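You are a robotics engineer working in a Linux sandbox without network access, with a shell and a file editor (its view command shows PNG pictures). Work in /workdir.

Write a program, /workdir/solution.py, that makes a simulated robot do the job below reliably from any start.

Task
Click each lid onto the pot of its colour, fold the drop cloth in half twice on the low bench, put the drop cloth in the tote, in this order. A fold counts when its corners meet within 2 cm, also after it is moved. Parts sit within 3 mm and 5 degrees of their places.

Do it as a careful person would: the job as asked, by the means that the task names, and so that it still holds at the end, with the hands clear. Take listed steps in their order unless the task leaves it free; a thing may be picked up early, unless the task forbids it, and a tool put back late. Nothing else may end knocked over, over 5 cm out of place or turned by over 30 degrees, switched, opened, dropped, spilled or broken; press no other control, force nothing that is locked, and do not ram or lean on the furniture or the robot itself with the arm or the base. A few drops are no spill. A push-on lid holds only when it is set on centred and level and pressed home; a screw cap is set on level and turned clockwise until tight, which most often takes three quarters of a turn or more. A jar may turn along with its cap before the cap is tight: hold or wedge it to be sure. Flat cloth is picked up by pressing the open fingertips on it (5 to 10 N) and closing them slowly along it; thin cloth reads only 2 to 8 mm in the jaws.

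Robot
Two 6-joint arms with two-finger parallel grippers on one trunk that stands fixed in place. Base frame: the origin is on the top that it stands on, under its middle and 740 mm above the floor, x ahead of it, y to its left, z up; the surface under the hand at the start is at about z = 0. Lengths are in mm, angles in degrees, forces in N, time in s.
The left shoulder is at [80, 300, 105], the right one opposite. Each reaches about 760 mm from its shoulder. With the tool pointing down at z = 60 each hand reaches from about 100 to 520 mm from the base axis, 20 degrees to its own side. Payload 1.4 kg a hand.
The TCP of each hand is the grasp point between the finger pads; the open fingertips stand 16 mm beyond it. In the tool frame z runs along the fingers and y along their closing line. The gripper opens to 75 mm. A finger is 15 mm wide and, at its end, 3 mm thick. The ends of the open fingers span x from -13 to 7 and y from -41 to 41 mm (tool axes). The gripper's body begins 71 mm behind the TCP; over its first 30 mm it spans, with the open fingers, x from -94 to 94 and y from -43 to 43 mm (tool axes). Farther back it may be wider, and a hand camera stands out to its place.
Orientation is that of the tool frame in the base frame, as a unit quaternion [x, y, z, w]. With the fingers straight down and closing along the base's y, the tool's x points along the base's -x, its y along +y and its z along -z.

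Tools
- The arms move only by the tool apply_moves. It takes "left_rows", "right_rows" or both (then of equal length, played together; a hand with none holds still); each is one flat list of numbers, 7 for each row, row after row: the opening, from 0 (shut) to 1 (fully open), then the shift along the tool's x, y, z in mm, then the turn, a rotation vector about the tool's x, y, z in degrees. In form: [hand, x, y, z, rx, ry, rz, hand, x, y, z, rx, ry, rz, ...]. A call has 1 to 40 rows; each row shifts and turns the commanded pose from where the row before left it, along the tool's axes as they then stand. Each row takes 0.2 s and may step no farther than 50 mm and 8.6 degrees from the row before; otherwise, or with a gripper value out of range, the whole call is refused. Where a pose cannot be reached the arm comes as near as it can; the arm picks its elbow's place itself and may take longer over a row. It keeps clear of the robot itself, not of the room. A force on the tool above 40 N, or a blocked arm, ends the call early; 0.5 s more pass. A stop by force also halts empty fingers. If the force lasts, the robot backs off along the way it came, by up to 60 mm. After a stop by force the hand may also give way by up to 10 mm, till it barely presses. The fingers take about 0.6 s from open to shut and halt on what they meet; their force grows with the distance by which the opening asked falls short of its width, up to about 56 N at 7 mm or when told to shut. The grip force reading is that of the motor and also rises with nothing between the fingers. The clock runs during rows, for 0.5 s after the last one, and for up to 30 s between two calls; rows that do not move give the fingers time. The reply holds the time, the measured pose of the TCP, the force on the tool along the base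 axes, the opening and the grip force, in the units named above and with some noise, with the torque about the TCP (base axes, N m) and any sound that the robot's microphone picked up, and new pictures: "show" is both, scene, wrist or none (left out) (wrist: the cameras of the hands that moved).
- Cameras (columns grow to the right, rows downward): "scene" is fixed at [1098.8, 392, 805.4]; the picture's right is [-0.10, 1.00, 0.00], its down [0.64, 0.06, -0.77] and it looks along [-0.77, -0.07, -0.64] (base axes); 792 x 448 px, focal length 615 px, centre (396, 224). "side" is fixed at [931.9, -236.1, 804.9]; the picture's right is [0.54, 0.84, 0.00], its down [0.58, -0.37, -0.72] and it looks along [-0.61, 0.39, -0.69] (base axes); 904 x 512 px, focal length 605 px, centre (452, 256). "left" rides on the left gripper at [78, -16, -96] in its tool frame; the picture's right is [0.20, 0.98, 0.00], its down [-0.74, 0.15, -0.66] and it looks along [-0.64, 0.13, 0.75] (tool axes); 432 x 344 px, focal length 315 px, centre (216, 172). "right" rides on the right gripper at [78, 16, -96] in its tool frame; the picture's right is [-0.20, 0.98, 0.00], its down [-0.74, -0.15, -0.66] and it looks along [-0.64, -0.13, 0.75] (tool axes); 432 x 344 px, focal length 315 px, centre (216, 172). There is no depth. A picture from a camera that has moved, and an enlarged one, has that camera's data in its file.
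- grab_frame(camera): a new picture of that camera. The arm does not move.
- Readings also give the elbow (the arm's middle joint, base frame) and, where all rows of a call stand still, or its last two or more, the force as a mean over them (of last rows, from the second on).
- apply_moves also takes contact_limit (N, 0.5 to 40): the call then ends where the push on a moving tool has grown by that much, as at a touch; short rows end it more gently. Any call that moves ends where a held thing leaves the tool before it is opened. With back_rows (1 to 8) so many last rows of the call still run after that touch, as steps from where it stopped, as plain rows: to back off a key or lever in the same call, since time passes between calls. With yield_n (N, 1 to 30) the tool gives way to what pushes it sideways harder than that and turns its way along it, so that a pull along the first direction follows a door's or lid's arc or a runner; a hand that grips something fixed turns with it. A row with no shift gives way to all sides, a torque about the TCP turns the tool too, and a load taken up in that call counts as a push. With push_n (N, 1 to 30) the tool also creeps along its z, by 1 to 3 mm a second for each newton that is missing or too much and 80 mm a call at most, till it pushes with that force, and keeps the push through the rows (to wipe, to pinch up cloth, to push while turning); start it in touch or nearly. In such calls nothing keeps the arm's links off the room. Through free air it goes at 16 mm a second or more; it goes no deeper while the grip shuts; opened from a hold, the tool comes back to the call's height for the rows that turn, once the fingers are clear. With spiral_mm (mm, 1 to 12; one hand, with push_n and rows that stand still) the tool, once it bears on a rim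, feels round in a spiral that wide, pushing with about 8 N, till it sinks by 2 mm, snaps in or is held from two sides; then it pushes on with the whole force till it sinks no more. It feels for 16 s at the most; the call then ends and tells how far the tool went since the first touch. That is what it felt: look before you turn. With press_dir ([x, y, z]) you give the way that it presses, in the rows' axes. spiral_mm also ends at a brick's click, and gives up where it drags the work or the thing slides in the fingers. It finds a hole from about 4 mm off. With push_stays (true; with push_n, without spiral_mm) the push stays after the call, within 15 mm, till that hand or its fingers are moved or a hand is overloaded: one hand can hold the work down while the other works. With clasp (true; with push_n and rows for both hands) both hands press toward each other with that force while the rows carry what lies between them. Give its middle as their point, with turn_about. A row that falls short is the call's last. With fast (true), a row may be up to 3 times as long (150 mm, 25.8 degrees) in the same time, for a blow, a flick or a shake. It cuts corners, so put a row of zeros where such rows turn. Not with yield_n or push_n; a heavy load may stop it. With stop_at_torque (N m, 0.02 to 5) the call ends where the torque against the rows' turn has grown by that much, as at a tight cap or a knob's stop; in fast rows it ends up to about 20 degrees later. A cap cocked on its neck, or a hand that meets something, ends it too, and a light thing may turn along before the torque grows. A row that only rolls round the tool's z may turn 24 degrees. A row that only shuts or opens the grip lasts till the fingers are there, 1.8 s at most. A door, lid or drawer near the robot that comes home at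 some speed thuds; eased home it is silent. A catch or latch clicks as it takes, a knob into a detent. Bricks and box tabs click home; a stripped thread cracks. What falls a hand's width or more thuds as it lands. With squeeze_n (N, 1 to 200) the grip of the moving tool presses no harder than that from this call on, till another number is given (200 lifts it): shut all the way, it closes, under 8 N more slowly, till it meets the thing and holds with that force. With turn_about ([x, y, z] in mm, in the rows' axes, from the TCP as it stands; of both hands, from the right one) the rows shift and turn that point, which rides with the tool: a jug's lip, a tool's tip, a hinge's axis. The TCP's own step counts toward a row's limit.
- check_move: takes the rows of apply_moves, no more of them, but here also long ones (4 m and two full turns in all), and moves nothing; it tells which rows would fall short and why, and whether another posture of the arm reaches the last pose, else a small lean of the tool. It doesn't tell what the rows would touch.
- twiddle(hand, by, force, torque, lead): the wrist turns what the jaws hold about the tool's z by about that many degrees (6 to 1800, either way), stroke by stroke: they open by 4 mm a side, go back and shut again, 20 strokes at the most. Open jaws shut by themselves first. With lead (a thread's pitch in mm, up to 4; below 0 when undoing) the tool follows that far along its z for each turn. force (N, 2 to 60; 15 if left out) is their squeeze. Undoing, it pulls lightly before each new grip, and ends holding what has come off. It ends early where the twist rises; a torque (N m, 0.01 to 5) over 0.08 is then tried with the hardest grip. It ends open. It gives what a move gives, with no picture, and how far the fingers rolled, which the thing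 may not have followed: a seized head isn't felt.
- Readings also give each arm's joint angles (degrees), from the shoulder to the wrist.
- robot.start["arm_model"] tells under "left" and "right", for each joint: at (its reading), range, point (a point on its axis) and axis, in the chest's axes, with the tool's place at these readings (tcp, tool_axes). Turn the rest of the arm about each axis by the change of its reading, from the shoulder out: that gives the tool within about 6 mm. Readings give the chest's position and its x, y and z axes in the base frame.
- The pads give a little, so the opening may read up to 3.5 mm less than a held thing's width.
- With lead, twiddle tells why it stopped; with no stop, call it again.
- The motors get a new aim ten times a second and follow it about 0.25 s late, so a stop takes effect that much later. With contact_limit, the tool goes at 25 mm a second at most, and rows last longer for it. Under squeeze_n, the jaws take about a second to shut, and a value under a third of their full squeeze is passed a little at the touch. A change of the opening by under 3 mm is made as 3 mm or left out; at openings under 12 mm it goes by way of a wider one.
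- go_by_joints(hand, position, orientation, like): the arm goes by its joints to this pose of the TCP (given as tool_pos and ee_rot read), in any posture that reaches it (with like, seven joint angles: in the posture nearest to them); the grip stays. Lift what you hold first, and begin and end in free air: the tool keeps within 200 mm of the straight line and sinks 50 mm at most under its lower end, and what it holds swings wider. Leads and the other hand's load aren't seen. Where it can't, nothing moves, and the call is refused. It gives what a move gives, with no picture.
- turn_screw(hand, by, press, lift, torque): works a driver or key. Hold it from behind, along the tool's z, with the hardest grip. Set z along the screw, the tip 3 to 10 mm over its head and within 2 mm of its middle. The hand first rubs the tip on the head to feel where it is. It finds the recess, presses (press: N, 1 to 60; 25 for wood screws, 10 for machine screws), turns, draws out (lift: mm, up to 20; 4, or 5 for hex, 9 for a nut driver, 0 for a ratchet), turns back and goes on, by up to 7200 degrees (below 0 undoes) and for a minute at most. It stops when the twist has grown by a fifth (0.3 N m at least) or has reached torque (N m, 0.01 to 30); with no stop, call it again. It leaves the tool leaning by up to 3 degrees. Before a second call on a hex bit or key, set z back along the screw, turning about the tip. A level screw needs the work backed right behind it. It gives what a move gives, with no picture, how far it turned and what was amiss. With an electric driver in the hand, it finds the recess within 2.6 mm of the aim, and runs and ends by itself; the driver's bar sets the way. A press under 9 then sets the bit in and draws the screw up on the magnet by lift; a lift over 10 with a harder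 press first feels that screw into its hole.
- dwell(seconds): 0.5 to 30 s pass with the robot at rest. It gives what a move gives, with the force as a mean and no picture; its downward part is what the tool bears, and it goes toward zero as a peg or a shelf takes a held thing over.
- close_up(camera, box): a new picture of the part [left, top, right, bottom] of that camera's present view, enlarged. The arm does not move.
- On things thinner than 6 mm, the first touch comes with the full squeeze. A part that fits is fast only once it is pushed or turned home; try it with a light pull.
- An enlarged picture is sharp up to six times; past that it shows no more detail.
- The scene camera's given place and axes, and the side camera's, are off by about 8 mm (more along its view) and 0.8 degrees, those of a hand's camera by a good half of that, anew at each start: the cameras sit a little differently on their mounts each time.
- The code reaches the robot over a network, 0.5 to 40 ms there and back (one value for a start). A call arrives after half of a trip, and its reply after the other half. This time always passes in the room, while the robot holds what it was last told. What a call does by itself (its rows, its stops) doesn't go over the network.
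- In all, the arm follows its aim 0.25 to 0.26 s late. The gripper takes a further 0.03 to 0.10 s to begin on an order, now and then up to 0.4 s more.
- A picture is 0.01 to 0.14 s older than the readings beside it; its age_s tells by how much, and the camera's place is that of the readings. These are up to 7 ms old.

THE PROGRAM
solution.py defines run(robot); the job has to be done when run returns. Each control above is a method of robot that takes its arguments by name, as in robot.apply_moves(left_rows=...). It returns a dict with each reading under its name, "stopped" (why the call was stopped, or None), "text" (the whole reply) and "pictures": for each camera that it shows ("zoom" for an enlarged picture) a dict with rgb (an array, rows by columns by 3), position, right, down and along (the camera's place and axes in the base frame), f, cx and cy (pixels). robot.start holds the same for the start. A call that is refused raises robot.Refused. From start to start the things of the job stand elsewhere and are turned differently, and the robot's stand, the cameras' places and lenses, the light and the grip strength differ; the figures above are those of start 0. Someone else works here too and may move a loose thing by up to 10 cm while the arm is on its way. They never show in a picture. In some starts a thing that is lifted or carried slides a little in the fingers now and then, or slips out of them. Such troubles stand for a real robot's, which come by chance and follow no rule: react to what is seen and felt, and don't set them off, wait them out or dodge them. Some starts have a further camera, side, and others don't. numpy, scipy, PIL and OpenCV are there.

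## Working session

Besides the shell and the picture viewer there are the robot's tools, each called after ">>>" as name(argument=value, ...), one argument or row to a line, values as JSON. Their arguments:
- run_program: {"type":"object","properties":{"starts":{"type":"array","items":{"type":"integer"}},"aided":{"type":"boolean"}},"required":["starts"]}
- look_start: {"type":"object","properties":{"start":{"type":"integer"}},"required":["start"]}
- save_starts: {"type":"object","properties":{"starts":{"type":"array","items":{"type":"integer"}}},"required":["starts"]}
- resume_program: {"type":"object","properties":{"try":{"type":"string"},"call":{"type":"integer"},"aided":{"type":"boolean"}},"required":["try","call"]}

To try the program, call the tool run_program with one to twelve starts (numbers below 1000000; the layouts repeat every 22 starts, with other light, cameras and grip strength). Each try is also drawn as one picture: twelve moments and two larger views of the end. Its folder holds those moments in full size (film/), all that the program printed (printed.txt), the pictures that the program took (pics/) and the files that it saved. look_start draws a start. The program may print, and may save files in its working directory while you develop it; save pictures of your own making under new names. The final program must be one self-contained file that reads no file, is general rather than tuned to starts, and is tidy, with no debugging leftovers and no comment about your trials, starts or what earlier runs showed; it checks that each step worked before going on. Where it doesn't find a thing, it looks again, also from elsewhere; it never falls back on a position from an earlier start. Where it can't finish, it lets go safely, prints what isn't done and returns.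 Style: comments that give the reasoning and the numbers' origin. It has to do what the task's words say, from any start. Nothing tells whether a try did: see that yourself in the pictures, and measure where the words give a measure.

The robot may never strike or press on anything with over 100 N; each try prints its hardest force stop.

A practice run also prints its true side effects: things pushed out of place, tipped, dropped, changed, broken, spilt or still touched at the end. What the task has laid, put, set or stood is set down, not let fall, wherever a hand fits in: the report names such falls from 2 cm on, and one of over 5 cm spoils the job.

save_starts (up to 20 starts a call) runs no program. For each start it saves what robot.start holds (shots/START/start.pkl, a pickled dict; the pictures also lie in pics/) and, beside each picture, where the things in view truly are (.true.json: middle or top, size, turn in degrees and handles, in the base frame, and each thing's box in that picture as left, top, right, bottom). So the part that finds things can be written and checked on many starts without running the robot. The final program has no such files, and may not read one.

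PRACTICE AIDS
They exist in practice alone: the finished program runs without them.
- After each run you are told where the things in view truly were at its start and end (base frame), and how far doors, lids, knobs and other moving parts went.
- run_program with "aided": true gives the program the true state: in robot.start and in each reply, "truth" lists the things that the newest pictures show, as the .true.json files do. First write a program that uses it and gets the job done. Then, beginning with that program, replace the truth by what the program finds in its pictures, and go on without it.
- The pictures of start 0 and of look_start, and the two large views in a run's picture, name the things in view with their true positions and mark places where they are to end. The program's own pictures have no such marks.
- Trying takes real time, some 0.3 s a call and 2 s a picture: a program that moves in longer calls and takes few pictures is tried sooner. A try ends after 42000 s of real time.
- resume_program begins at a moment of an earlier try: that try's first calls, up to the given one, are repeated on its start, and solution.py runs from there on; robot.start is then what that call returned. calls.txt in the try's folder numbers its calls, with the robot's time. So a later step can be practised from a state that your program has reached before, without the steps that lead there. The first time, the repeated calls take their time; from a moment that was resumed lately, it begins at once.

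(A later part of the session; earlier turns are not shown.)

```bash
cd /workdir; for s in 20 17 8 16; do echo "== $s"; ls runs/103_start$s | head -20 | tr '\n' ' '; du -sh runs/103_start$s; head -c 5000 runs/103_start$s/notes.txt | cut -c1-170 | head -60; done; free -m; df -h /workdir | tail -1
```

```text
== 20
notes.txt pics printed.txt replies.pkl solution.py 46M	runs/103_start20
8: tote 0.75 [451.5 275.8  -0.3]
47: green right 20.00 -30.00 -30.00
50: lid seen 0.00 [ 507.5 -540.7   11.6] [-0.3 -0. ]
52: trouble: the green lid is not where it was 
63: green right 15.00 0.00 -20.00
66: lid seen 1.00 [ 476.9 -537.1   11.6] [-0.2  0.1]
68: lid seen 1.00 [ 476.9 -537.1   11.6] [-0.2  0.1]
71: grip 48.80 [ 0.9 -0.3  0.2]
73: off pot [  2.1  -0.4 -13.5] tilt [-1.7  2.4] grip [ 4.7 -0.  18.7]
75: off pot [ 1.4 -1.3 -4.9] tilt [ 0.7 -2.4] grip [ 4.2 -0.5 18.9]
80: off pot [ 0.2  0.7 -4.9] tilt [ 0.1 -2.1] grip [ 3.9 -0.2 18.9]
82: off pot [-1.2  0.2  6.6] tilt [ 2.7 -4.2] grip [ 4.3 -0.3 18.7]
87:    ! 162.20 None ['heard: snap']
87: pressed 22 [-0.1, 1.5, 21.8] heard: snap
91: on pot 0.95 [ 0.2 -0.4 -1.4] [0.4 0.2]
91: blue right 60.00 -20.00 -20.00
94: lid seen 0.97 [ 621.6 -566.2    6.7] [11.5 12.9]
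96: lid seen 0.05 [ 621.6 -566.2    6.6] [11.5 12.6]
101: grip 48.80 [ 0.5 -0.5  0.5]
101: nearer [0 0 0 0 0 0 0 0 0 0 0 0 0 0 0 0 0 0 0 0 0 0 0]
103: off pot [  4.2  -3.6 -16. ] tilt [ 21.3 -12.2] grip [8.1 2.7 7.2]
104:    ! 188.80 stopped in row 12 (right hand): the force on the tool passed its limit at 54 N (the readings are from after the stop); the commanded pose is now the meas
109: trouble: the blue lid has slipped out 
120: trouble: the blue lid lies out of reach 
131: trouble: the blue lid lies out of reach 
141: trouble: the blue lid lies out of reach 
152: trouble: the blue lid lies out of reach 
162: trouble: the blue lid lies out of reach 
173: trouble: the blue lid lies out of reach 
183: trouble: the blue lid lies out of reach 
193: yellow right 20.00 -40.00 -20.00
196: lid seen 1.00 [ 366.7 -556.6   11.8] [-0.   0.1]
198: lid seen 0.71 [ 366.7 -556.6   11.8] [-0.1  0.1]
201: grip 47.70 [-0.4 -0.5 -0. ]
203: off pot [  3.3   1.3 -16.2] tilt [-0.6  0.9] grip [ 3.6 -0.1 18. ]
205: off pot [-2.4  0.3 -3.6] tilt [-0.6  0.2] grip [ 3.6 -0.2 18.3]
210: off pot [-0.1  2.  -0.4] tilt [ 0. -0.] grip [ 3.2 -0.4 18.2]
215: off pot [-0.1 -1.2 -4.7] tilt [-0.6 -0.1] grip [ 3.5 -0.2 18.3]
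220: off pot [-2.2 -0.2 -7.8] tilt [-1.6  0.5] grip [ 3.6 -0.2 17.8]
224: off pot [-0.6  0.8 -3. ] tilt [-0.4  0.1] grip [ 3.4 -0.3 18.2]
230:    ! 477.80 None ['heard: snap']
230: off pot [-0.8  0.5  9.2] tilt [-0.4 -0.4] grip [ 3.3 -0.1 18.2]
236: pressed 26 [-2.1, 0.3, 27.8] 
240: on pot 0.98 [ 0.1 -0.1 -1.4] [-0.7  0.1]
255: pressed 34 [-0.6, -0.8, 34.0] 
259: on pot 0.98 [-0.   0.  -1.3] [-0.4 -0.2]
273: pressed 34 [-2.2, 0.1, 33.1] 
277: on pot 0.98 [-0.2 -0.  -1.3] [-0.5 -0.3]
277: trouble: the yellow lid has not snapped on 
288: trouble: the yellow lid or its pot is not in sight 
298: trouble: the yellow lid or its pot is not in sight 
308: trouble: the yellow lid or its pot is not in sight 
319: trouble: the yellow lid or its pot is not in sight 
329: trouble: the yellow lid or its pot is not in sight 
== 17
notes.txt pics printed.txt replies.pkl solution.py 43M	runs/103_start17
8: tote 1.00 [374.1 608.   -0.1]
50: green right 5.00 30.00 50.00
53: lid seen 0.00 [ 429.4 -138.2   11.4] [-0.3 -0.4]
55: trouble: the green lid is not where it was 
66: green right 5.00 60.00 60.00
69: lid seen 1.00 [ 400.3 -129.7   11.4] [-0.1 -0.2]
71: lid seen 1.00 [ 400.3 -129.7   11.4] [-0.1 -0.2]
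74: grip 48.80 [-2.   1.3 -0.8]
76: off pot [  0.8   1.3 -10.4] tilt [0.  0.1] grip [ 2.6  0.3 17.4]
78: off pot [-0.3 -0.2 -6.8] tilt [-0.2 -0.4] grip [ 2.9  0.6 17.6]
82: off pot [ 0.1  0.3 -2.5] tilt [0.1 0.5] grip [ 2.9  0.6 17.4]
84: off pot [-0.5 -0.2  6.1] tilt [1.2 1.8] grip [ 3.2  0.4 17.3]
87:    ! 163.50 None ['heard: snap']
87: pressed 14 [-1.8, -0.8, 14.7] heard: snap
91: on pot 0.79 [ 0.1 -0.8  0.2] [-2.2  0.9]
91: blue right 25.00 -40.00 40.00
94: lid seen 0.81 [ 511.  -166.2    7.2] [16.1 10.6]
96: lid seen 0.81 [ 511.  -166.3    7.2] [16.  10.6]
101: grip 48.80 [-1.3  0.3  0.1]
102:    ! 185.60 stopped in row 7 (right hand): the held thing left the tool; the commanded pose is now the measured one ['stopped in row 7 (right hand): the held thing l
106: trouble: the blue lid has slipped out 
117: blue right 20.00 10.00 40.00
120: lid seen 0.90 [ 550.5 -201.9   -1.7] [0.2 0.6]
122: lid seen 0.90 [ 550.5 -201.9   -1.7] [0.2 0.5]
125: grip 48.50 [ 0.2  0.1 -0.2]
127: off pot [  2.8   3.7 -11. ] tilt [-3.2  0.1] grip [ 4.2  0.3 18.2]
129: off pot [ 0.5  1.9 -5.6] tilt [ 1.1 -0.1] grip [ 3.4 -0.2 18.3]
134: off pot [ 1.2 -0.3 -3. ] tilt [2.5 1. ] grip [ 3.6 -0.4 18.2]
139: off pot [-0.1  0.7 -1.6] tilt [2.5 0.7] grip [ 3.4 -0.2 18.4]
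141: off pot [-0.3  0.7 -0.5] tilt [3.  1.3] grip [ 4.  -0.2 18.1]
143: off pot [-0.6  0.5 -0.5] tilt [2.8 1. ] grip [ 3.9  0.1 18.2]
148: off pot [-0.5 -1.3 -6.3] tilt [-0.5 -2.5] grip [ 4.6  0.2 18.2]
153: off pot [-1.8 -0.3 -3.6] tilt [-0.1 -0.5] grip [ 3.5 -0.1 18.9]
158: off pot [ 0.8 -1.1 -2.3] tilt [2.  0.4] grip [ 3.2 -0.4 18.7]
163: off pot [ 0.1  0.4 -2.6] tilt [2.4 0.4] grip [ 3.4 -0.1 18.4]
165: off pot [-0.3  1.3 -0.3] tilt [2.6 0.8] grip [ 3.8  0.  17.8]
167: off pot [-0.6  1.  -1.6] tilt [2.3 0.1] grip [ 3.7  0.1 18.1]
172: off pot [ 1.3 -1.4 -4.7] tilt [ 1.7 -0.7] grip [ 3.6 -0.3 18.1]
177: off pot [ 0.4  1.1 -4.5] tilt [1.3 0.4] grip [ 4.  -0.4 17.9]
182: off pot [ 0.9  1.5 -4.5] tilt [2.1 0.4] grip [ 4.1 -0.3 17.7]
187: off pot [-0.3 -0.3 -5.4] tilt [ 0.  -1.2] grip [ 3.9  0.  18.1]
189: off pot [-0.8 -0.6  0.3] tilt [2.6 0. ] grip [ 3.3 -0.1 18.2]
191: off pot [-0.8 -1.   0.2] tilt [2.5 0. ] grip [ 3.5  0.2 18.1]
196: off pot [ 0.8 -0.  -2.7] tilt [ 2.3 -0.3] grip [ 3.5  0.3 18.2]
198: off pot [ 0.  -0.6  0. ] tilt [2.5 0.1] grip [ 3.5  0.1 17.7]
200: off pot [-0.9 -1.3 -6. ] tilt [-0.6 -3.2] grip [ 4.3  0.  17.9]
202: off pot [-2.8 -0.1 -3.2] tilt [-1.6  1.5] grip [ 3.6  0.6 18.6]
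207: off pot [-1.9 -0.8 -3.1] tilt [-0.9  1.3] grip [ 3.1 -0.1 19.4]
212: off pot [-0.1  0.6 -3. ] tilt [1.  2.9] grip [ 3.3 -0.2 18.3]
214: off pot [ 0.6  0.8 -0.3] tilt [1.4 2.8] grip [ 3.5 -0.2 17.8]
218: trouble: the blue lid does not go over the rim 
229: blue right 20.00 40.00 40.00
232: lid seen 1.00 [ 553.9 -200.8   -2.2] [0.7 1.1]
234: lid seen 1.00 [ 554.  -200.8   -2.2] [0.7 0.9]
237: grip 48.50 [0.7 0.3 0.7]
239: off pot [  3.2   4.9 -13.1] tilt [-4.3  0.5] grip [ 4.9  0.3 18.6]
241: off pot [-0.1  1.7 -7.2] tilt [-1.3 -0.1] grip [ 4.6  0.7 19. ]
245: off pot [-1.5  0.4 -2.8] tilt [1.8 0.6] grip [ 3.6 -0.5 19.1]
250: off pot [ 1.6 -1.9 -3.4] tilt [2.9 0.1] grip [ 3.9 -0.5 19. ]
253: off pot [-1.1  0.2 -3.6] tilt [1.7 0. ] grip [ 3.7 -0.5 19. ]
== 8
calls.txt film film.png notes.txt pics printed.txt replies.pkl solution.py 36M	runs/103_start8
8: tote 1.00 [484.8 197.    0. ]
47: green right 20.00 -30.00 -30.00
50: lid seen 0.98 [ 502.9 -541.    11.3] [-0.3  0. ]
52: lid seen 1.00 [ 502.9 -541.    11.3] [-0.3 -0. ]
55: grip 49.00 [-0.4 -1.8 -0.7]
57: off pot [ -2.2   1.  -14.7] tilt [-0.6  0.6] grip [ 3.5  0.4 17.7]
59: off pot [ 0.7 -0.3 -6.5] tilt [-1.4  1.5] grip [ 4.   0.5 18. ]
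64: off pot [-0.7  1.  -3. ] tilt [-0.3 -0.2] grip [ 3.5 -0.  18.2]
69: off pot [-1.3 -1.1 -4.3] tilt [-0.9 -0.1] grip [ 3.2  0.3 18.3]
74: off pot [ 1.1  0.6 -3.6] tilt [-0.6 -0.2] grip [ 2.9 -0.  18.1]
79: off pot [ 0.4 -0.4 -3.2] tilt [-0.8  0.1] grip [ 3.   0.3 18.3]
81: off pot [-1.1  0.9  7.3] tilt [ 1.2 -0.1] grip [ 3.5 -0.2 17.8]
86:    ! 134.80 None ['heard: snap']
86: pressed 22 [-1.4, -1.3, 22.0] heard: snap
90: on pot 0.95 [ 0.1  0.1 -0.7] [-0.4 -0.4]
90: blue right 55.00 -30.00 -20.00
93: lid seen 0.00 [ 599.7 -571.8    7.9] [20.   7.5]
95: trouble: the blue lid is not where it was 
106: trouble: the blue lid lies out of reach 
116: trouble: the blue lid lies out of reach 
126: trouble: the blue lid lies out of reach 
136: trouble: the blue lid lies out of reach 
146: trouble: the blue lid lies out of reach 
156: trouble: the blue lid lies out of reach 
166: trouble: the blue lid lies out of reach 
176: yellow right 15.00 -110.00 -20.00
179: lid seen 1.00 [ 319.6 -561.1    9.1] [ 14.8 -13.8]
181: lid seen 1.00 [ 319.6 -561.1    9.1] [ 14.8 -13.7]
185: grip 49.00 [-0.3 -1.4 -1.4]
187: off pot [ -0.8   1.4 -16.7] tilt [-0.4  0.4] grip [ 4.2 -0.5 16.1]
189: off pot [-1.4  0.1 -3. ] tilt [ 0.  -0.3] grip [ 4.2 -0.5 16.1]
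194: off pot [-0.2  0.7 -1.1] tilt [ 0.5 -0.4] grip [ 4.1 -0.4 15.9]
196: off pot [-1.1  1.   4. ] tilt [ 1.  -0.5] grip [ 4.2 -0.3 16.1]
197:    ! 386.20 None ['heard: snap']
197: pressed 6 [-0.2, 1.4, 5.9] heard: snap
201: on pot 0.98 [ 0.2 -0.  -1.1] [-0.2  0.4]
201: red right 30.00 -20.00 -20.00
204: lid seen 1.00 [ 428.9 -554.7   11.7] [-0.1  0.1]
== 16
kept.pkl lids.pkl notes.txt pics printed.txt replies.pkl solution.py 59M	runs/103_start16
8: tote 1.00 [396.1 602.2  -0.1]
48: green right 5.00 10.00 30.00
51: lid seen 1.00 [ 469.9 -246.8   11.8] [-0.3  0.1]
53: lid seen 1.00 [ 469.9 -246.8   11.8] [-0.3  0.1]
56: grip 49.00 [-0.7  0.8 -0.8]
58: off pot [  0.2   2.5 -13.9] tilt [-2.7  1. ] grip [ 2.  -0.9 16.9]
60: off pot [-1.2  0.7 -6.2] tilt [ 1.5 -1.2] grip [ 1.6 -1.1 17. ]
65: off pot [ 0.7 -0.9 -2.2] tilt [ 2.9 -0.9] grip [ 2.1 -1.1 16.5]
70: off pot [ 0.1 -0.4 -2.3] tilt [ 2.8 -1. ] grip [ 2.  -1.3 16.6]
72: off pot [-0.3 -0.7  5.1] tilt [ 4.4 -0.5] grip [ 2.  -1.1 16.5]
76:    ! 130.20 None ['heard: snap']
76: pressed 18 [-2.0, 1.8, 17.5] heard: snap
80: on pot 0.83 [-0.4 -0.4  0.4] [-1.4  1.1]
80: blue right 25.00 10.00 20.00
83: lid seen 1.00 [ 561.5 -245.6   11.2] [-0.2  0.1]
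85: lid seen 1.00 [ 561.5 -245.6   11.2] [-0.2  0.1]
88: grip 48.50 [-0.4 -1.9 -1.1]
90: off pot [  2.9   0.9 -17.9] tilt [-0.5 -0. ] grip [ 3.3 -0.9 17. ]
92: off pot [-0.8 -0.8 -3.8] tilt [-1.4 -0.7] grip [ 3.5 -0.9 18. ]
97: off pot [ 0.6  0.  -1.6] tilt [-0.1 -0.2] grip [ 3.1 -1.2 17.6]
99: off pot [ 0.1 -0.2  6.2] tilt [0.9 0.4] grip [ 3.2 -1.2 17.5]
101:    ! 162.50 None ['heard: snap']
101: pressed 10 [-3.0, -1.8, 11.9] heard: snap
105: on pot 0.95 [-1.1 -0.4 -0.1] [ 0.  -0.3]
105: yellow right 10.00 50.00 20.00
108: lid seen 1.00 [ 264.1 -260.2   10. ] [ 13. -16.]
110: lid seen 1.00 [ 264.1 -260.1   10. ] [ 13.1 -16. ]
113: grip 48.50 [-0.6  0.  -1.9]
115: off pot [  1.3   5.3 -14.5] tilt [-3.3  3.7] grip [ 1.5  0.1 15.9]
117: off pot [-1.1 -0.3 -3.9] tilt [ 2.8 -3.2] grip [ 0.4 -0.8 17. ]
119: off pot [-2.8 -0.9 -0.4] tilt [ 0.3 -0.3] grip [ 0.1 -1.1 17.2]
124: off pot [0.2 0.3 0.8] tilt [-0.2 -0.5] grip [ 0.3 -0.8 17.7]
128: off pot [-0.5 -0.3 -4.9] tilt [-0.9 -0.9] grip [ 0.2 -0.8 17.3]
130: off pot [-0.  -0.1  7. ] tilt [0.3 0. ] grip [ 0.3 -0.9 17.5]
133:    ! 203.60 None ['heard: snap']
133: pressed 14 [-1.7, 1.6, 13.9] heard: snap
137: on pot 0.95 [ 0.4  0.2 -0.9] [-0.5  0.9]
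137: red right 20.00 10.00 20.00
140: lid seen 1.00 [ 363.2 -251.    12.3] [-0.4  0.1]
142: lid seen 1.00 [ 363.2 -250.9   12.3] [-0.4  0.1]
145: grip 48.80 [-0.7  1.6 -0.9]
147: off pot [ -0.8   2.2 -14.9] tilt [-0.5 -1.1] grip [ 3.3 -0.9 17.2]
149: off pot [-1.8  2.3 -6.1] tilt [-4.2  2.9] grip [ 4.5  0.1 16.5]
151: off pot [ 2.1 -0.1 -2.9] tilt [ 4.7 -2.3] grip [ 3.6 -1.1 16.6]
153: off pot [-1.8  1.2  0.1] tilt [0.2 0.6] grip [ 4.  -1.1 16.2]
156: off pot [ 0.3 -0.3 -3.1] tilt [-0.1  0.5] grip [ 4.  -1.3 16.3]
158: off pot [ 1.1 -0.4  8. ] tilt [0.8 1. ] grip [ 3.7 -1.  15.9]
161:    ! 237.90 None ['heard: snap']
161: pressed 14 [-0.4, -2.3, 16.4] heard: snap
165: on pot 0.95 [-0.9  1.1 -1.3] [-0. -0.]
169: tote 1.00 [401.3 608.1  -0.2]
169: frame [220.   93.2   0. ] -35.00 cost 11.75
180: corners left [323.6 277.2   1. ] [Corner([313.  271.7] in -52 angle 92 straight 0.54 hems [ 0.4 -0.8]), Corner([296.5 163.9] in -28 angle 58 straight 0.64 hems [-0.7
183: corners left [293.6  32.2   1. ] [Corner([292.5  24.9] in 17 angle 78 straight 1.00 hems [3.  2.8]), Corner([300.9 166.1] in -21 angle 81 straight 0.75 hems [-0.3 -0
186: close [Corner([289.5  25.5] in 17 angle 80 straight 1.00 hems [3. 3.])]
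186: pinch left Corner([289.5  25.5] in 17 angle 80 straight 1.00 hems [3. 3.]) yaw -72.77 lean 10.00
190: pressed [-1.9  0.9 -5.1] [1.3, -0.9, 6.8] level 1.75
192: shut [303.8  31.4  -3.4] 1.60 56.10
193:   # shut left tip [15.4  1.4 -4.3] o 1.60 {2: [19, 4, 4]}
195: ## end t=290 [[317, 274, 1], [364, 186, 1], [306, 35, 5], [487, 86, 2]] sides [ 99 161 188 253] [('l', 2, 9, 1.6, 'N')]
               total        used        free      shared  buff/cache   available
Mem:            3984         354        2975          13         889        3629
Swap:              0           0           0
/dev/vda        252G  9.3G   72G  12% /
```

```bash
cd /workdir; cat dev/devtools.py exp/util.py | cut -c1-200; cat dev/replay.py | cut -c1-200; cat dev/mock.py | cut -c1-200; sed -n 1,128p src/d_survey.py | cut -c1-150
```

```text
import pickle, time, traceback, sys, os
np.set_printoptions(precision=1, suppress=True, linewidth=170)
_take = Mover.take
def take(self, reply):
    _take(self, reply)
    extra = [l for l in reply['text'].split('\n') if not any(l.startswith(a) for a in ('clock', 'stops so far', 'left_', 'right_', 'chest', 'left joints', 'right joints', 'pics/', 'picture', 'Picture'
    if (extra or reply['stopped']) and not os.environ.get('QUIET'): note('   !', reply['clock'], reply['stopped'], [e[:150] for e in extra])
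Mover.take = take
def slim(r):
    return dict(r, pictures={c: dict(p, rgb=int(p['rgb'].sum(dtype=np.int64))) for c, p in r.get('pictures', {}).items()})
class Recorder:
    def __init__(s, robot):
        s._r = robot; s.start = robot.start; s.Refused = robot.Refused; s.n = 0
        s._f = open('replies.pkl', 'wb'); pickle.dump(('start', {}, slim(robot.start)), s._f); s.truth = robot.start.get('truth')
    def __getattr__(s, name):
        def call(**k):
            r = getattr(s._r, name)(**k); s.n += 1; CALLS[0] = s.n
            pickle.dump((name, k, slim(r)), s._f); s._f.flush()
            if r.get('truth'): s.truth = r['truth']
            return r
        return call
def run(robot):
    main(robot if type(robot).__name__ == 'Replay' else Recorder(robot))
LOG = []
def note(*a):
    line = ' '.join('%.2f' % x if isinstance(x, float) else str(x) for x in a)
    if os.environ.get('QUIET'): return
    if os.path.basename(os.getcwd()) == 'dev': print(line)
    else: open('notes.txt', 'a').write('%d: %s\n' % (CALLS[0], line))
CALLS = [0]
class _P(pickle.Pickler):
    def persistent_id(s, o):
        if isinstance(o, type) and globals().get(o.__name__) is o and o.__module__ == _P.__module__: return o.__name__
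        if isinstance(o, Recorder): return 'robot'
def save(m, name='state', **more):
    m.__dict__.update(more)
    for s in [*m.wide.values(), *m.mounts.values()]: s.__dict__.pop('scores', None); s.__dict__.pop('tints', None)
    _P(open(name + '.pkl', 'wb')).dump(dict(m.__dict__, sightings=[])); print('saved', name, 'after own call', CALLS[0])
def load(robot, run, kind, name='state'):
    import glob
    class U(pickle.Unpickler):
        def persistent_load(s, n): return robot if n == 'robot' else globals()[n]
    d = U(open(glob.glob('/workdir/runs/%s*/%s.pkl' % (run, name))[0], 'rb')).load()
    m = kind.__new__(kind); m.__dict__.update(d)
    for u in m.cameras.values(): u.expected = u.value.copy(); u.give = u.give * 0.05
    return m
def cloth(m, text=''):
    t = [t for t in m.robot.truth if t['name'] == 'drop cloth']
    if not t: print(text, 'cloth not in view'); return None
    c = np.array(t[0]['own_corners']); print(text, 't=%.0f' % m.reply['clock'], c.astype(int).tolist(), 'sides', norm(c - np.roll(c, -1, 0)), 'open', t[0]['lies_open'], 'top', t[0]['top_z']); return c
def peek(m, text='', box=None):
    n = 'side' if 'side' in m.wide else 'scene'
    m.robot.grab_frame(camera=n); return cloth(m, text)
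def keep(m, shot, tag=''):
    if os.path.basename(os.getcwd()) == 'dev' or not m.robot.truth: return
    t = [t for t in m.robot.truth if t['name'] == 'drop cloth']
    d = dict(rgb=shot.rgb, place=shot.place, axes=shot.axes, f=shot.f, centre=shot.centre, hidden=np.packbits(shot.hidden > 0), hand=isinstance(shot, HandShot), tag=tag, call=CALLS[0],
             corners=np.array(t[0]['own_corners']) if t else None, middle=t[0]['centre'] if t else None)
    pickle.dump(d, open('kept.pkl', 'ab'))
CLOSE=[True]
def V(*a): return np.array(a,float)
def truth_corners(m): return np.array([t for t in m.robot.truth if t['name']=='drop cloth'][0]['own_corners'])
def see(m,text,arm=None,corner=None,shoot=True):
    if arm:
        if not (m.robot.truth and CLOSE[0]): return
        if shoot: keep(m,m.hand_shot(arm),text)
        c=truth_corners(m);R=turn(2,corner.inward);ks=np.flatnonzero(norm(c-corner.place)<70)
        return note('  #',text,arm.name,'tip',(arm.tip-corner.place)@R,'o',arm.opening,{int(k):((c[k]-corner.place)@R).round().astype(int).tolist() for k in ks})
    if not m.robot.truth: return note('##',text,'t=%.0f'%m.reply['clock'])
    t=[]
    for s in m.fixed_shots():
        keep(m,s,text);t=[t for t in m.robot.truth if t['name']=='drop cloth'] or t
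    if not t: note('##',text,'not in view');return
    c=np.array(t[0]['own_corners'])
    note('##',text,'t=%.0f'%m.reply['clock'],c.astype(int).tolist(),'sides',norm(c-np.roll(c,-1,0)).astype(int),[(a.name[0],int(norm(c-a.tip).argmin()),int(norm(c-a.tip).min()),a.opening,'F' if a.hold
"python3 replay.py RUNPREFIX : runs solution.py on the recorded replies"
import sys,glob,pickle,runpy,cv2
def records(prefix):
    d=glob.glob('/workdir/runs/'+prefix+'*')[0];f=open(d+'/replies.pkl','rb');out=[]
    files=sorted(glob.glob(d+'/pics/*.png'),key=lambda f:int(f.split('/')[-1].split('_')[0]))
    while True:
        try: out.append(pickle.load(f))
        except EOFError: return out
        for c,p in out[-1][2]['pictures'].items():
            for k in [k for k in files if k.endswith('_'+c+'.png')]:
                im=cv2.imread(k)[:,:,::-1];files.remove(k)
                if int(im.sum(dtype='int64'))==p['rgb']: p['rgb']=im.copy();p['file']=k;break
class End(BaseException): pass
class Replay:
    replay=True
    class Refused(Exception): pass
    def __init__(s,prefix,stop=None):
        s.rec=records(prefix)[:stop];s.start=s.rec[0][2];s.n=0;s.truth=s.start.get('truth')
    def __getattr__(s,name):
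        def call(**k):
            s.n+=1
            if s.n>=len(s.rec): raise End('record ends')
            if s.rec[s.n][0]!=name: raise End(f'call {s.n} differs: {name} for {s.rec[s.n][0]}')
            if s.rec[s.n][2].get('truth'): s.truth=s.rec[s.n][2]['truth']
            return s.rec[s.n][2]
        return call
if __name__=='__main__':
    try: runpy.run_path('/workdir/solution.py')['run'](Replay(sys.argv[1]))
    except End as e: print('END',e)
"""mock.py RUN..: runs the cloth part of src on an ideal robot with made-up sight, to catch slips of the pen"""
import sys,os,pickle,traceback
from pl import *
from lib import *
import lib
V=os.environ.get('V')
lib.note=(lambda *a:print(*a)) if V else (lambda *a: print(*a) if a[0] in('TROUBLE',) else None)
lib.traceback=traceback
exec(open('/workdir/src/z_run.py').read(),lib.__dict__)
class Fake:
    class Refused(Exception): pass
    def __init__(s,m):
        s.r=dict(m.reply,text='',stopped=None);s.m=m;s.span=[590,470,590,330,590,330];s.truth=None
    def pic(s,name):
        if name in s.m.wide:
            w=s.m.wide[name];p,a=w.told
        else:
            arm=getattr(s.m,name);w=s.m.mounts[arm];R=Rotation.from_quat(s.r[name+'_ee_rot']).as_matrix()
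            p=s.r[name+'_tool_pos']+R@w.mount[0];a=w.mount[1]@R.T
        return dict(rgb=w.rgb,f=w.f,cx=w.centre[0],cy=w.centre[1],position=p,right=a[0],down=a[1],along=a[2])
    def apply_moves(s,show=None,**k):
        r=s.r=dict(s.r,pictures={})
        for h in('left','right'):
            if h+'_rows' in k:
                rows=np.reshape(k[h+'_rows'],(-1,7));assert np.isfinite(rows).all() and len(rows)<=40
                p=np.array(r[h+'_tool_pos']);R=Rotation.from_quat(r[h+'_ee_rot']).as_matrix()
                for row in rows: p=p+R@row[1:4];R=R@from_rotvec(row[4:]*DEG)
                r[h+'_tool_pos']=p;r[h+'_ee_rot']=Rotation.from_matrix(R).as_quat();r[h+'_opening']=max(rows[-1,0]*75,2.2);r[h+'_force']=np.zeros(3)
                if show: r['pictures'][h]=s.pic(h)
        r['clock']+=.2*len(rows)+.5
        return r
    def grab_frame(s,camera): return dict(s.r,pictures={camera:s.pic(camera)})
    def close_up(s,camera,box): return dict(s.r,pictures={'zoom':s.pic(camera)})
    def go_by_joints(s,**k): return s.r
Arm.friction=lambda s,q:np.zeros(np.shape(q))+1e-9
lib.BACKLASH=1e-9
def good(p,way):
    c=Corner(p,way);c.hems=np.ones(2)*.03;c.straight=1;return c
def stack(s,e,reach): _stack(s,e,reach);return good(e.place,e.inward)
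def corners(s,near,reach,inward,spread): _corners(s,near,20,inward,0);return [good(near,inward)]
_stack,_corners=Chart.stack,Chart.corners
Chart.stack,Chart.corners=stack,corners
lib.cloth_places=lambda ch:square_round(ch[0].places.mean((0,1)),70,3,1.)
_fit=lib.fit_edge
lib.fit_edge=lambda ch,f,w:f
def wrap_(cls,name,result):
    old=getattr(cls,name)
    def new(s,*a,**k): return result(s,old(s,*a,**k),*a)
    setattr(cls,name,new)
wrap_(Stower,'left_behind',lambda *a:False);wrap_(Stower,'cloth_on_rim',lambda *a:0)
wrap_(Stower,'stretch',lambda s,*a:s.robot.span.pop(0) if s.robot.span else 330)
Stower.find_tote=lambda s,a:True
if os.path.exists('/workdir/dev/mock_more.py'): exec(open('/workdir/dev/mock_more.py').read())
for run in sys.argv[1:]:
    m=state(run,lib.Stower,'lids');m.robot=Fake(m)
    for a in m.arms: a.aim=a.reading.copy();a.lead[:]=0;a.wound=np.zeros(6);a.push=np.zeros(3)
    lib.PATIENCE=m.reply['clock']+300
    t=time.time();print(run,lib.put_cloth_away(m),'clock %.0f cpu %.0f'%(m.reply['clock'],time.time()-t),flush=True)
    for a in m.arms: a.hold=Hold(a,Corner(a.tip,0),scoop(20));a.opening=2
    m.regroup(True)


# ----------------------------------------------------------------------------
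# The survey: finding pots, lids and tote, and calibrating on them
# ----------------------------------------------------------------------------

# Where things may stand: the part of the low bench that an arm can reach.
BENCH_X, BENCH_Y = np.arange(60, 760, 6.0), np.arange(-900, 1000, 6.0)
FINGER_END = np.array([4.7, 1.7, 15.5])  # a finger's outermost point; y from its pad


class Clutter:
    """Stands for whatever has not been found yet; a crumpled cloth is the highest."""

    @staticmethod
    def distance(points):
        return points[..., 2] - 100


class Fingers:
    """The hand as a body in its own picture: it rides on the joints with the camera."""

    def __init__(self, shot):
        self.shot = shot

    @property
    def place(self):
        return self.shot.tcp

    @property
    def axes(self):
        return self.shot.tool

    @property
    def twists(self):
        twists = {unknown: twist.copy() for unknown, twist in self.shot.twists.items()}
        twists[self.shot.arm.errors][:, 12:18] = 0  # the mount moves the camera alone
        return twists


def sight_fingers(shots):
    """Finds the fingertips, which tie the camera to the hand. Over several pictures only
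    the black fingers stay dark."""
    shot = shots[0]
    bright = np.percentile([s.rgb.max(2) for s in shots], 70, axis=0).astype(np.float32)
    points, pixels = [], []
    for side in (-1, 1):
        end = FINGER_END * [1, side, 1] + [0, side * shot.opening / 2, 0]
        root = end - [6, -3 * side, 25]
        guess, behind = shot.pixel(shot.tcp + np.array([end, root]) @ shot.tool.T)
        corner = np.round(guess).astype(int) - 35
        window = cv2.resize(bright[corner[1]:corner[1] + 80, corner[0]:corner[0] + 70], None,
                            fx=4, fy=4)
        dark = window < np.percentile(window, [8, 70]).mean()
        labels = cv2.connectedComponents(dark.astype(np.uint8))[1]
        if dark[-1].any():
            finger = labels == np.bincount(labels[-1][dark[-1]]).argmax()
            inside = (np.argwhere(finger)[:, ::-1] + 0.5) / 4 - 0.5 + corner
            ahead = inside @ unit(guess - behind)
            points.append(end)
            pixels.append(inside[ahead > ahead.max() - 3].mean(0))
    return [Sighting.of_points(shot, Fingers(shot), np.array(points), np.array(pixels), 0.6)
            ] if points else []


def densest(shots, colours, size):
    """The place on the bench round which the pictures show most of all these colours."""
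    x, y = grid(BENCH_X, BENCH_Y)
    places = np.c_[x, y, 0 * x + 30]
    total = 0
    for shot in shots:
        maps = [cv2.GaussianBlur(shot.sample(shot.scores[c], places).reshape(len(BENCH_X), -1) ** 2,
                                 (0, 0), size / 6, borderType=cv2.BORDER_CONSTANT) for c in colours]
        total = total + np.prod(maps, 0) ** (1 / len(colours))
    return at_height(places[total.argmax()], 0)


def square_round(centre, half, step, z):
    x, y = grid(*[np.arange(-half, half + 1, step)] * 2)
    return at_height(centre + np.c_[x, y, x], z)


def quality(sightings):
    """The share of a body's visible outline that lies on an edge of its colour."""
    fitting = visible = 0
    for sighting in sightings:
        tolerance = max(1.2, 1.0 / sighting.shot.mm_per_pixel(sighting.body.place))
        fitting += (np.abs(sighting.misfit()[0]) * sighting.noise < tolerance).sum()
        visible += sighting.visible
    return fitting / max(visible, 20)


def trace(shots, body, known, reach):
    """Fits one body to these pictures, ever more narrowly. Gives the last sightings."""
    for reach in np.geomspace(reach, 1.5, 4):
        seen = [s for s in (match_outline(shot, body, known, reach) for shot in shots) if s]
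        adjust([s for s in seen if s.share > 0.3], [body.pose], 2)
    return seen


def seek(shots, colour, kind, places, known):
    """The likeliest pot or lid of this colour at one of these places, and how sure it is."""
    fit, views = 0.0, 0.0
    for shot in shots:
        taken = shot.hidden.copy()
        for body in known:
            if body.colour == colour:
                parts = body.outline((shot.place - body.place) @ body.axes)
                rim = body.place + np.vstack([part[0] for part in parts]) @ body.axes.T
                pixels = np.clip(shot.pixel(rim), -9000, 9000).astype(np.int32)
                cv2.fillConvexPoly(taken, cv2.convexHull(pixels), 1)
        middles = places + 0.7 * kind.HEIGHT * UP
        free = shot.shows(middles) & (shot.sample(taken, middles) == 0)
        fit, views = fit + free * pattern_fit(shot, colour, kind, places), views + free
    fit /= np.maximum(views, max(1, len(shots) / 3))
    best = None, 0.0
    for _ in range(3):
        place, peak = places[fit.argmax()], fit.max()
        if peak < 0.25:
            break
        body = kind(colour, place, kind.GIVE)
        sure = quality(trace(shots, body, known, 8))
        best = max(best, (body, sure * min(1, peak + 0.45)), key=lambda pair: pair[1])
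        fit[norm(places - place) < 30] = 0
    return best


def seek_tote(shot, around):
```

```bash
cd /workdir; cat > dev/lidt.py <<'E'
import sys,pickle,re,numpy as np
np.set_printoptions(precision=1,suppress=True,linewidth=170)
run,col,a,b=sys.argv[1],sys.argv[2],int(sys.argv[3]),int(sys.argv[4])
f=open(f'/workdir/runs/{run}/replies.pkl','rb');R=[]
while True:
    try:R.append(pickle.load(f))
    except Exception:break
N={}
for l in open(f'/workdir/runs/{run}/notes.txt'):
    m=re.match(r'(\d+): (off pot.*)',l)
    if m:N[int(m[1])]=m[2]
first=1
for k in sorted(N):
    if a<=k<=b:
        t=[t for t in R[k][2].get('truth') or [] if col in t['name']]
        if first: print(t);first=0
        d={('lid' if 'lid' in x['name'] else 'pot'):np.array(x['centre']) for x in t}
        if len(d)==2: print(k,N[k][:50],'TRUE',d['pot']-d['lid'],d['pot'])
E
python3 dev/lidt.py 103_start17 blue 120 420 | cut -c1-600 | head -70; sed -n 160,212p src/c_sight.py; tail -22 runs/103_start17/notes.txt | cut -c1-150
```

```text
[]
BOARD_TOP = 12.0


class Lid(Body):
    RADIUS, HEIGHT = 24.8, 13.0
    GIVE = [50, 50, 8, 12 * DEG, 12 * DEG, 1e-4]  # it may lean over the board's edge
    LEVELS = (BOARD_TOP, 0.0, 50.0)  # on the board, on the bench, on the pots

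    def settle(self):
        """A lid that is nearly level at the board's height lies flat on it."""
        if abs(self.place[2] - BOARD_TOP) < 3 and norm(self.pose.value[3:]) < 11 * DEG:
            self.pose.expected[2] = BOARD_TOP
            self.pose.give[2:5] = 0.3, 0.3 * DEG, 0.3 * DEG

    def outline(self, eye):
        front = RING @ unit(eye * [1, 1, 0]) - self.RADIUS / max(norm(eye[:2]), 1)
        return [self.arc(self.RADIUS, self.HEIGHT, front < -0.1),
                self.arc(self.RADIUS, 1.4, front > 0.25)]

    @classmethod
    def pattern(cls, towards):
        """Points in and round the colour, for an eye that lies this way."""
        front = (RING[::3] @ towards > 0)[:, None]
        inside = np.vstack([RING[::4] * 20, RING[::12] * 9]) + cls.HEIGHT * UP
        return inside, RING[::3] * (cls.RADIUS + 6) + np.where(front, 0, cls.HEIGHT) * UP


class Pot(Body):
    """White, with a coloured band low on its wall and paint below its rim."""
    RADIUS, BORE, HEIGHT, PAINT, BAND = 21.25, 18.9, 42.0, 34.4, (8.7, 27.4)
    LEVELS = (BOARD_TOP,)
    GIVE = [50, 50, 0.3, 0.2 * DEG, 0.2 * DEG, 1e-4]

    def outline(self, eye):
        front = RING @ unit(eye * [1, 1, 0])
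        wall = front - self.RADIUS / max(norm(eye[:2]), 1) > 0.3
        # The near rim hides this much of the paint.
        shade = (self.HEIGHT - self.PAINT) * norm(eye[:2]) / (eye[2] - self.HEIGHT) / self.BORE / 2
        return [self.arc(self.BORE, self.HEIGHT, front > shade + 0.2),
                self.arc(self.BORE, self.PAINT, front < -shade - 0.1),
                self.arc(self.RADIUS, self.BAND[1], wall, 1),
                self.arc(self.RADIUS, self.BAND[0], wall, -1)]

    @classmethod
    def pattern(cls, towards):
        front = along(heading(towards) + np.array([-0.7, -0.25, 0.25, 0.7]))
        inside = [RING[::8] * 9 - 4 * towards + cls.PAINT * UP, front * cls.RADIUS + 21 * UP]
        return np.vstack(inside), np.vstack([front * cls.RADIUS + 37 * UP,
                                             RING[::6] * (cls.RADIUS + 1) + cls.HEIGHT * UP])


class Tote(Body):
    HALF, HEIGHT, WALL, FLOOR = np.array([155.0, 120]), 60.0, 6.0, 4.0
333: off pot [ 0.4 -1.3 -4.2] tilt [-0.  -1.6] grip [ 5.8 -0.3 17.4]
338: off pot [-1.3  0.7 -4.1] tilt [-0.6 -1.5] grip [ 5.7  0.  17.6]
342: off pot [ 0.2 -0.5 -4.1] tilt [-0.  -1.4] grip [ 5.5  0.  17.6]
344: off pot [1.4 0.2 0.5] tilt [ 0.5 -1. ] grip [ 5.7 -0.2 17.3]
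348: trouble: the blue lid does not go over the rim 
359: blue right 30.00 10.00 40.00
363: lid seen 0.91 [ 552.8 -202.9   -2.3] [1.1 1.6]
365: lid seen 0.90 [ 552.9 -202.9   -2.3] [1.  1.1]
370: grip 48.10 [ 4.1 -3.4  1.2]
372: off pot [ 2.2  4.3 -9.3] tilt [-1.   1.1] grip [ 5.4 -0.1 18. ]
374: off pot [ 1.2  1.6 -5.4] tilt [-2.2 -1.2] grip [ 5.6  0.3 18.6]
379: off pot [-0.3  0.6 -0.5] tilt [-0.  -0.3] grip [ 5.  -0.4 19. ]
384: off pot [-0.1 -0.4 -3.7] tilt [-1.7 -2.5] grip [ 5.2 -0.6 19.2]
386: off pot [0.5 0.2 0.7] tilt [ 0.2 -0.6] grip [ 4.8 -0.3 18.5]
388: off pot [-0.3 -0.1 -4.8] tilt [-2.4 -3. ] grip [ 5.6 -0.6 19.3]
390: off pot [ 0.7  1.6 -5.2] tilt [-1.2  0.5] grip [ 4.9  0.2 19.9]
392: off pot [-1.  -0.3 -3.3] tilt [-1.3  0.3] grip [ 4.6 -0.1 20.3]
396: off pot [-1.1 -0.5 -3. ] tilt [-0.9 -0. ] grip [ 4.1 -0.6 21. ]
401: off pot [ 1.   0.7 -2.5] tilt [1.2 2.3] grip [ 3.9 -0.3 20.1]
406: off pot [-0.3 -0.  -4.5] tilt [-1.   0.1] grip [ 4.6 -0.5 20.5]
408: off pot [0.3 0.7 0.7] tilt [-0.5  0.2] grip [ 4.4 -0.3 18.8]
410: off pot [-0.3 -0.  -1.7] tilt [-1.  -0.7] grip [ 4.3  0.2 18.9]
```

```bash
cd /workdir; cat > /tmp/t.py <<'E'
import sys,pickle,re,numpy as np,glob,cv2
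sys.path.insert(0,'/workdir/dev')
from replay import records
R=records('103_start17')
for k in (0,112,113,141,143,165,189,214,222,223):
    t=R[k][2].get('truth') or []
    print(k,R[k][0],[(x['name'],x.get('centre')) for x in t])
ims=[]
for k in (84,139,143,165,189,214,344,386):
    p=list(R[k][2]['pictures'].values())[0];ims.append(cv2.resize(p['rgb'][20:300,60:380,::-1],None,fx=1.5,fy=1.5,interpolation=cv2.INTER_CUBIC))
cv2.imwrite('/workdir/view/a.png',np.vstack([np.hstack(ims[:4]),np.hstack(ims[4:])]))
E
python3 /tmp/t.py | cut -c1-700
```

```text
0 start [('pot lid', [428.0, -139.0, 19.0]), ('pot lid', [510.0, -170.0, 14.0]), ('pot lid', [245.0, -139.0, 19.0]), ('pot lid', [325.0, -139.0, 19.0]), ('drop cloth', [365.0, 275.0, 27.0]), ('low bench', None), ('tote', None), ('paint pot board', [365.0, -85.0, 9.0]), ('paint pot strip', [365.0, -49.0, 33.0]), ('tote', [380.0, 607.0, 30.0])]
112 apply_moves [('pot lid', [260.0, -50.0, 53.0]), ('pot lid', [548.0, -203.0, 7.0]), ('pot lid', [245.0, -139.0, 19.0]), ('pot lid', [325.0, -139.0, 19.0]), ('drop cloth', [365.0, 275.0, 27.0]), ('low bench', None), ('tote', None), ('paint pot board', [365.0, -85.0, 9.0]), ('paint pot strip', [365.0, -49.0, 33.0]), ('tote', [380.0, 607.0, 30.0])]
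113 apply_moves [('pot lid', [260.0, -50.0, 53.0]), ('pot lid', [548.0, -203.0, 7.0]), ('pot lid', [245.0, -139.0, 19.0]), ('pot lid', [325.0, -139.0, 19.0]), ('drop cloth', [365.0, 275.0, 27.0]), ('low bench', None), ('tote', None), ('paint pot board', [365.0, -85.0, 9.0]), ('paint pot strip', [365.0, -49.0, 33.0]), ('tote', [380.0, 607.0, 30.0])]
141 apply_moves [('pot lid', [260.0, -49.0, 53.0]), ('pot lid', [330.0, -50.0, 62.0]), ('pot lid', [245.0, -139.0, 19.0]), ('pot lid', [325.0, -139.0, 19.0]), ('drop cloth', [365.0, 275.0, 27.0]), ('low bench', None), ('tote', None), ('paint pot strip', [365.0, -49.0, 33.0]), ('paint pot board', [365.0, -85.0, 9.0]), ('tote', [380.0, 607.0, 30.0]), ('socket sleeve', [320.0, -185.0, -341.0])]
143 apply_moves [('pot lid', [260.0, -49.0, 53.0]), ('pot lid', [330.0, -50.0, 62.0]), ('pot lid', [245.0, -139.0, 19.0]), ('pot lid', [325.0, -139.0, 19.0]), ('drop cloth', [365.0, 275.0, 27.0]), ('low bench', None), ('tote', None), ('paint pot strip', [365.0, -49.0, 33.0]), ('paint pot board', [365.0, -85.0, 9.0]), ('tote', [380.0, 607.0, 30.0]), ('socket sleeve', [320.0, -185.0, -341.0])]
165 apply_moves [('pot lid', [260.0, -49.0, 53.0]), ('pot lid', [330.0, -51.0, 62.0]), ('pot lid', [245.0, -139.0, 19.0]), ('pot lid', [325.0, -139.0, 19.0]), ('drop cloth', [365.0, 275.0, 27.0]), ('low bench', None), ('tote', None), ('paint pot strip', [365.0, -49.0, 33.0]), ('paint pot board', [365.0, -85.0, 9.0]), ('tote', [380.0, 607.0, 30.0]), ('socket sleeve', [320.0, -185.0, -341.0])]
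189 apply_moves [('pot lid', [260.0, -49.0, 53.0]), ('pot lid', [330.0, -49.0, 62.0]), ('pot lid', [245.0, -139.0, 19.0]), ('pot lid', [325.0, -139.0, 19.0]), ('drop cloth', [365.0, 275.0, 27.0]), ('low bench', None), ('tote', None), ('paint pot strip', [365.0, -49.0, 33.0]), ('paint pot board', [365.0, -85.0, 9.0]), ('tote', [380.0, 607.0, 30.0]), ('socket sleeve', [320.0, -185.0, -341.0])]
214 apply_moves [('pot lid', [260.0, -49.0, 53.0]), ('pot lid', [329.0, -50.0, 62.0]), ('pot lid', [245.0, -139.0, 19.0]), ('pot lid', [325.0, -139.0, 19.0]), ('drop cloth', [365.0, 275.0, 27.0]), ('low bench', None), ('tote', None), ('paint pot strip', [365.0, -49.0, 33.0]), ('paint pot board', [365.0, -85.0, 9.0]), ('tote', [380.0, 607.0, 30.0]), ('socket sleeve', [320.0, -185.0, -341.0])]
222 apply_moves []
223 apply_moves []
```

View /workdir/view/a.png

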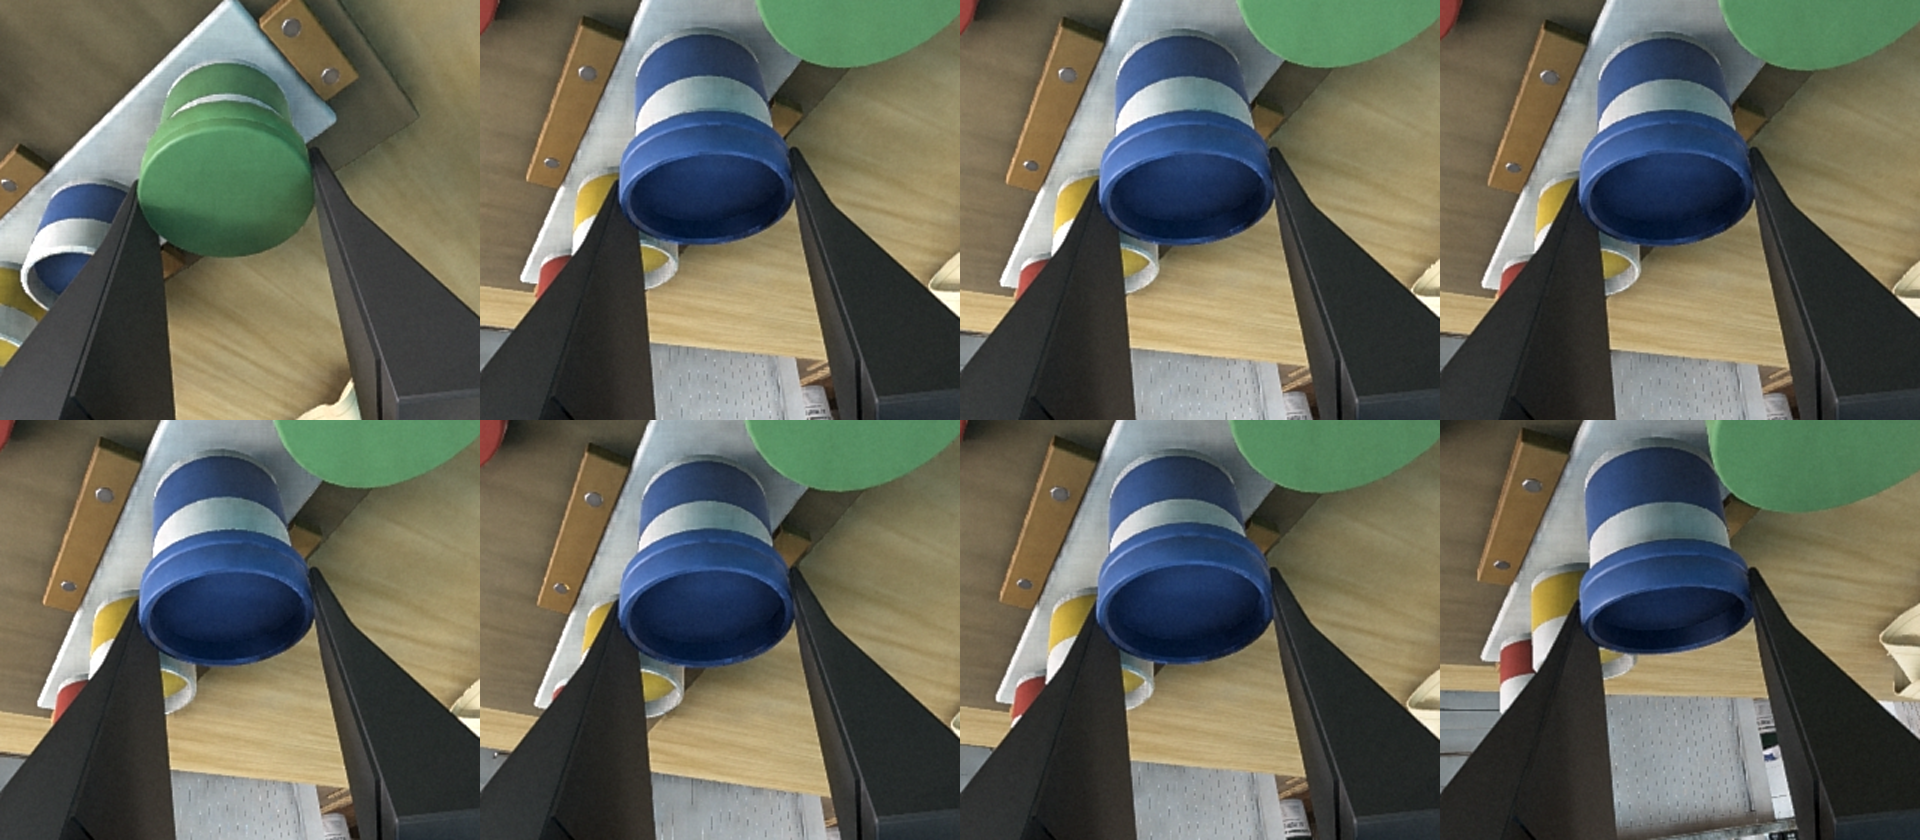

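```bash
cd /workdir; sed -n '/def take_lower_corner/,$p' bak/src_085/h_spread.py | cut -c1-170; python3 - <<'E'
import json,glob
for s in (0,1,3,6,8,20,14,17):
    fs=glob.glob(f'/workdir/shots/{s}/pics/*scene*.true.json')+glob.glob(f'/workdir/shots/{s}/*scene*.true.json')
    if not fs: continue
    t=json.load(open(fs[0]));t=t if isinstance(t,list) else t.get('things',t)
    print(s,[{k:v for k,v in x.items() if k not in('box','name')} for x in t if x['name']=='low bench'],[x['name'] for x in t if x.get('centre') and -5<x['centre'][2]<80 and x['centre'][0]>0 and 'pot' not in x['name']])
E
```

```text
    def take_lower_corner(self, taker, span):
        """A fit hand changes to the corner at the end of its long edge. Laid down, that one shows
        its other face, so the new hold is fit as well, and diagonal to the other hand's."""
        way, fit = 1 if taker is self.far else -1, taker.hold.fit
        holds = {taker: (0, LONG - 11), self.other(taker): (way * max(span - 15, 230), LONG - 11)}
        meant = self.regrip(taker, holds, way * 45 * DEG,
                            lambda corner, frame: norm(corner.place - frame(20)) < 130)
        taker.hold.fit = fit and meant

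    def take_short_edge(self):
        """From the cloth as it lies or is held to its hanging untwisted by a short edge. A hand
        that takes a short edge's other end is fit by that; the hand that waits is not changed."""
        far, near = self.far, self.near
        if not (far.hold or near.hold):
            self.take_any_end()
            see(self, 'end')
        least, fresh = 250, None
        if not (far.hold and near.hold):
            least = np.clip(self.take_tail(near if near.hold else far) - 130, 230, 450)
            see(self, 'tail %d' % least)
        for _ in range(7):
            span = self.stretch(least)
            short = span < SHORT + 50
            if short and fresh:
                fresh.hold.fit = True
            see(self, 'span %d' % span)
            fit = [arm for arm in (near, far) if arm.hold.fit]
            if short and len(fit) == 2:
                return
            if short:
                self.take_lower_corner(fit[0] if fit else near, span)
                fresh = None
            else:
                edge, fresh = fresh is not None, far if near.hold.fit else near
                self.take_flap(fresh, span, edge)
            least = np.clip(norm(near.tip - far.tip) - 50, 250, 420)
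        raise Trouble("the cloth does not open out")
0 [{'top': [200.0, 330.0, 0.0], 'size': [1480.0, 800.0], 'yaw': 90.0}] ['drop cloth']
1 [{'top': [300.0, -120.0, 0.0], 'size': [1480.0, 800.0], 'yaw': 90.0}] ['drop cloth', 'tote']
3 [{'top': [200.0, 230.0, 0.0], 'size': [1480.0, 800.0], 'yaw': 90.0}] ['drop cloth', 'tote']
6 [{'top': [300.0, -120.0, 0.0], 'size': [1480.0, 800.0], 'yaw': 90.0}] ['drop cloth', 'tote']
8 [{'top': [300.0, -120.0, 0.0], 'size': [1480.0, 800.0], 'yaw': 90.0}] ['drop cloth', 'tote']
20 [] ['drop cloth', 'tote']
14 [{'top': [300.0, -120.0, 0.0], 'size': [1480.0, 800.0], 'yaw': 90.0}] ['drop cloth', 'tote']
17 [{'top': [200.0, 280.0, 0.0], 'size': [1480.0, 800.0], 'yaw': 90.0}] ['drop cloth', 'tote']
```

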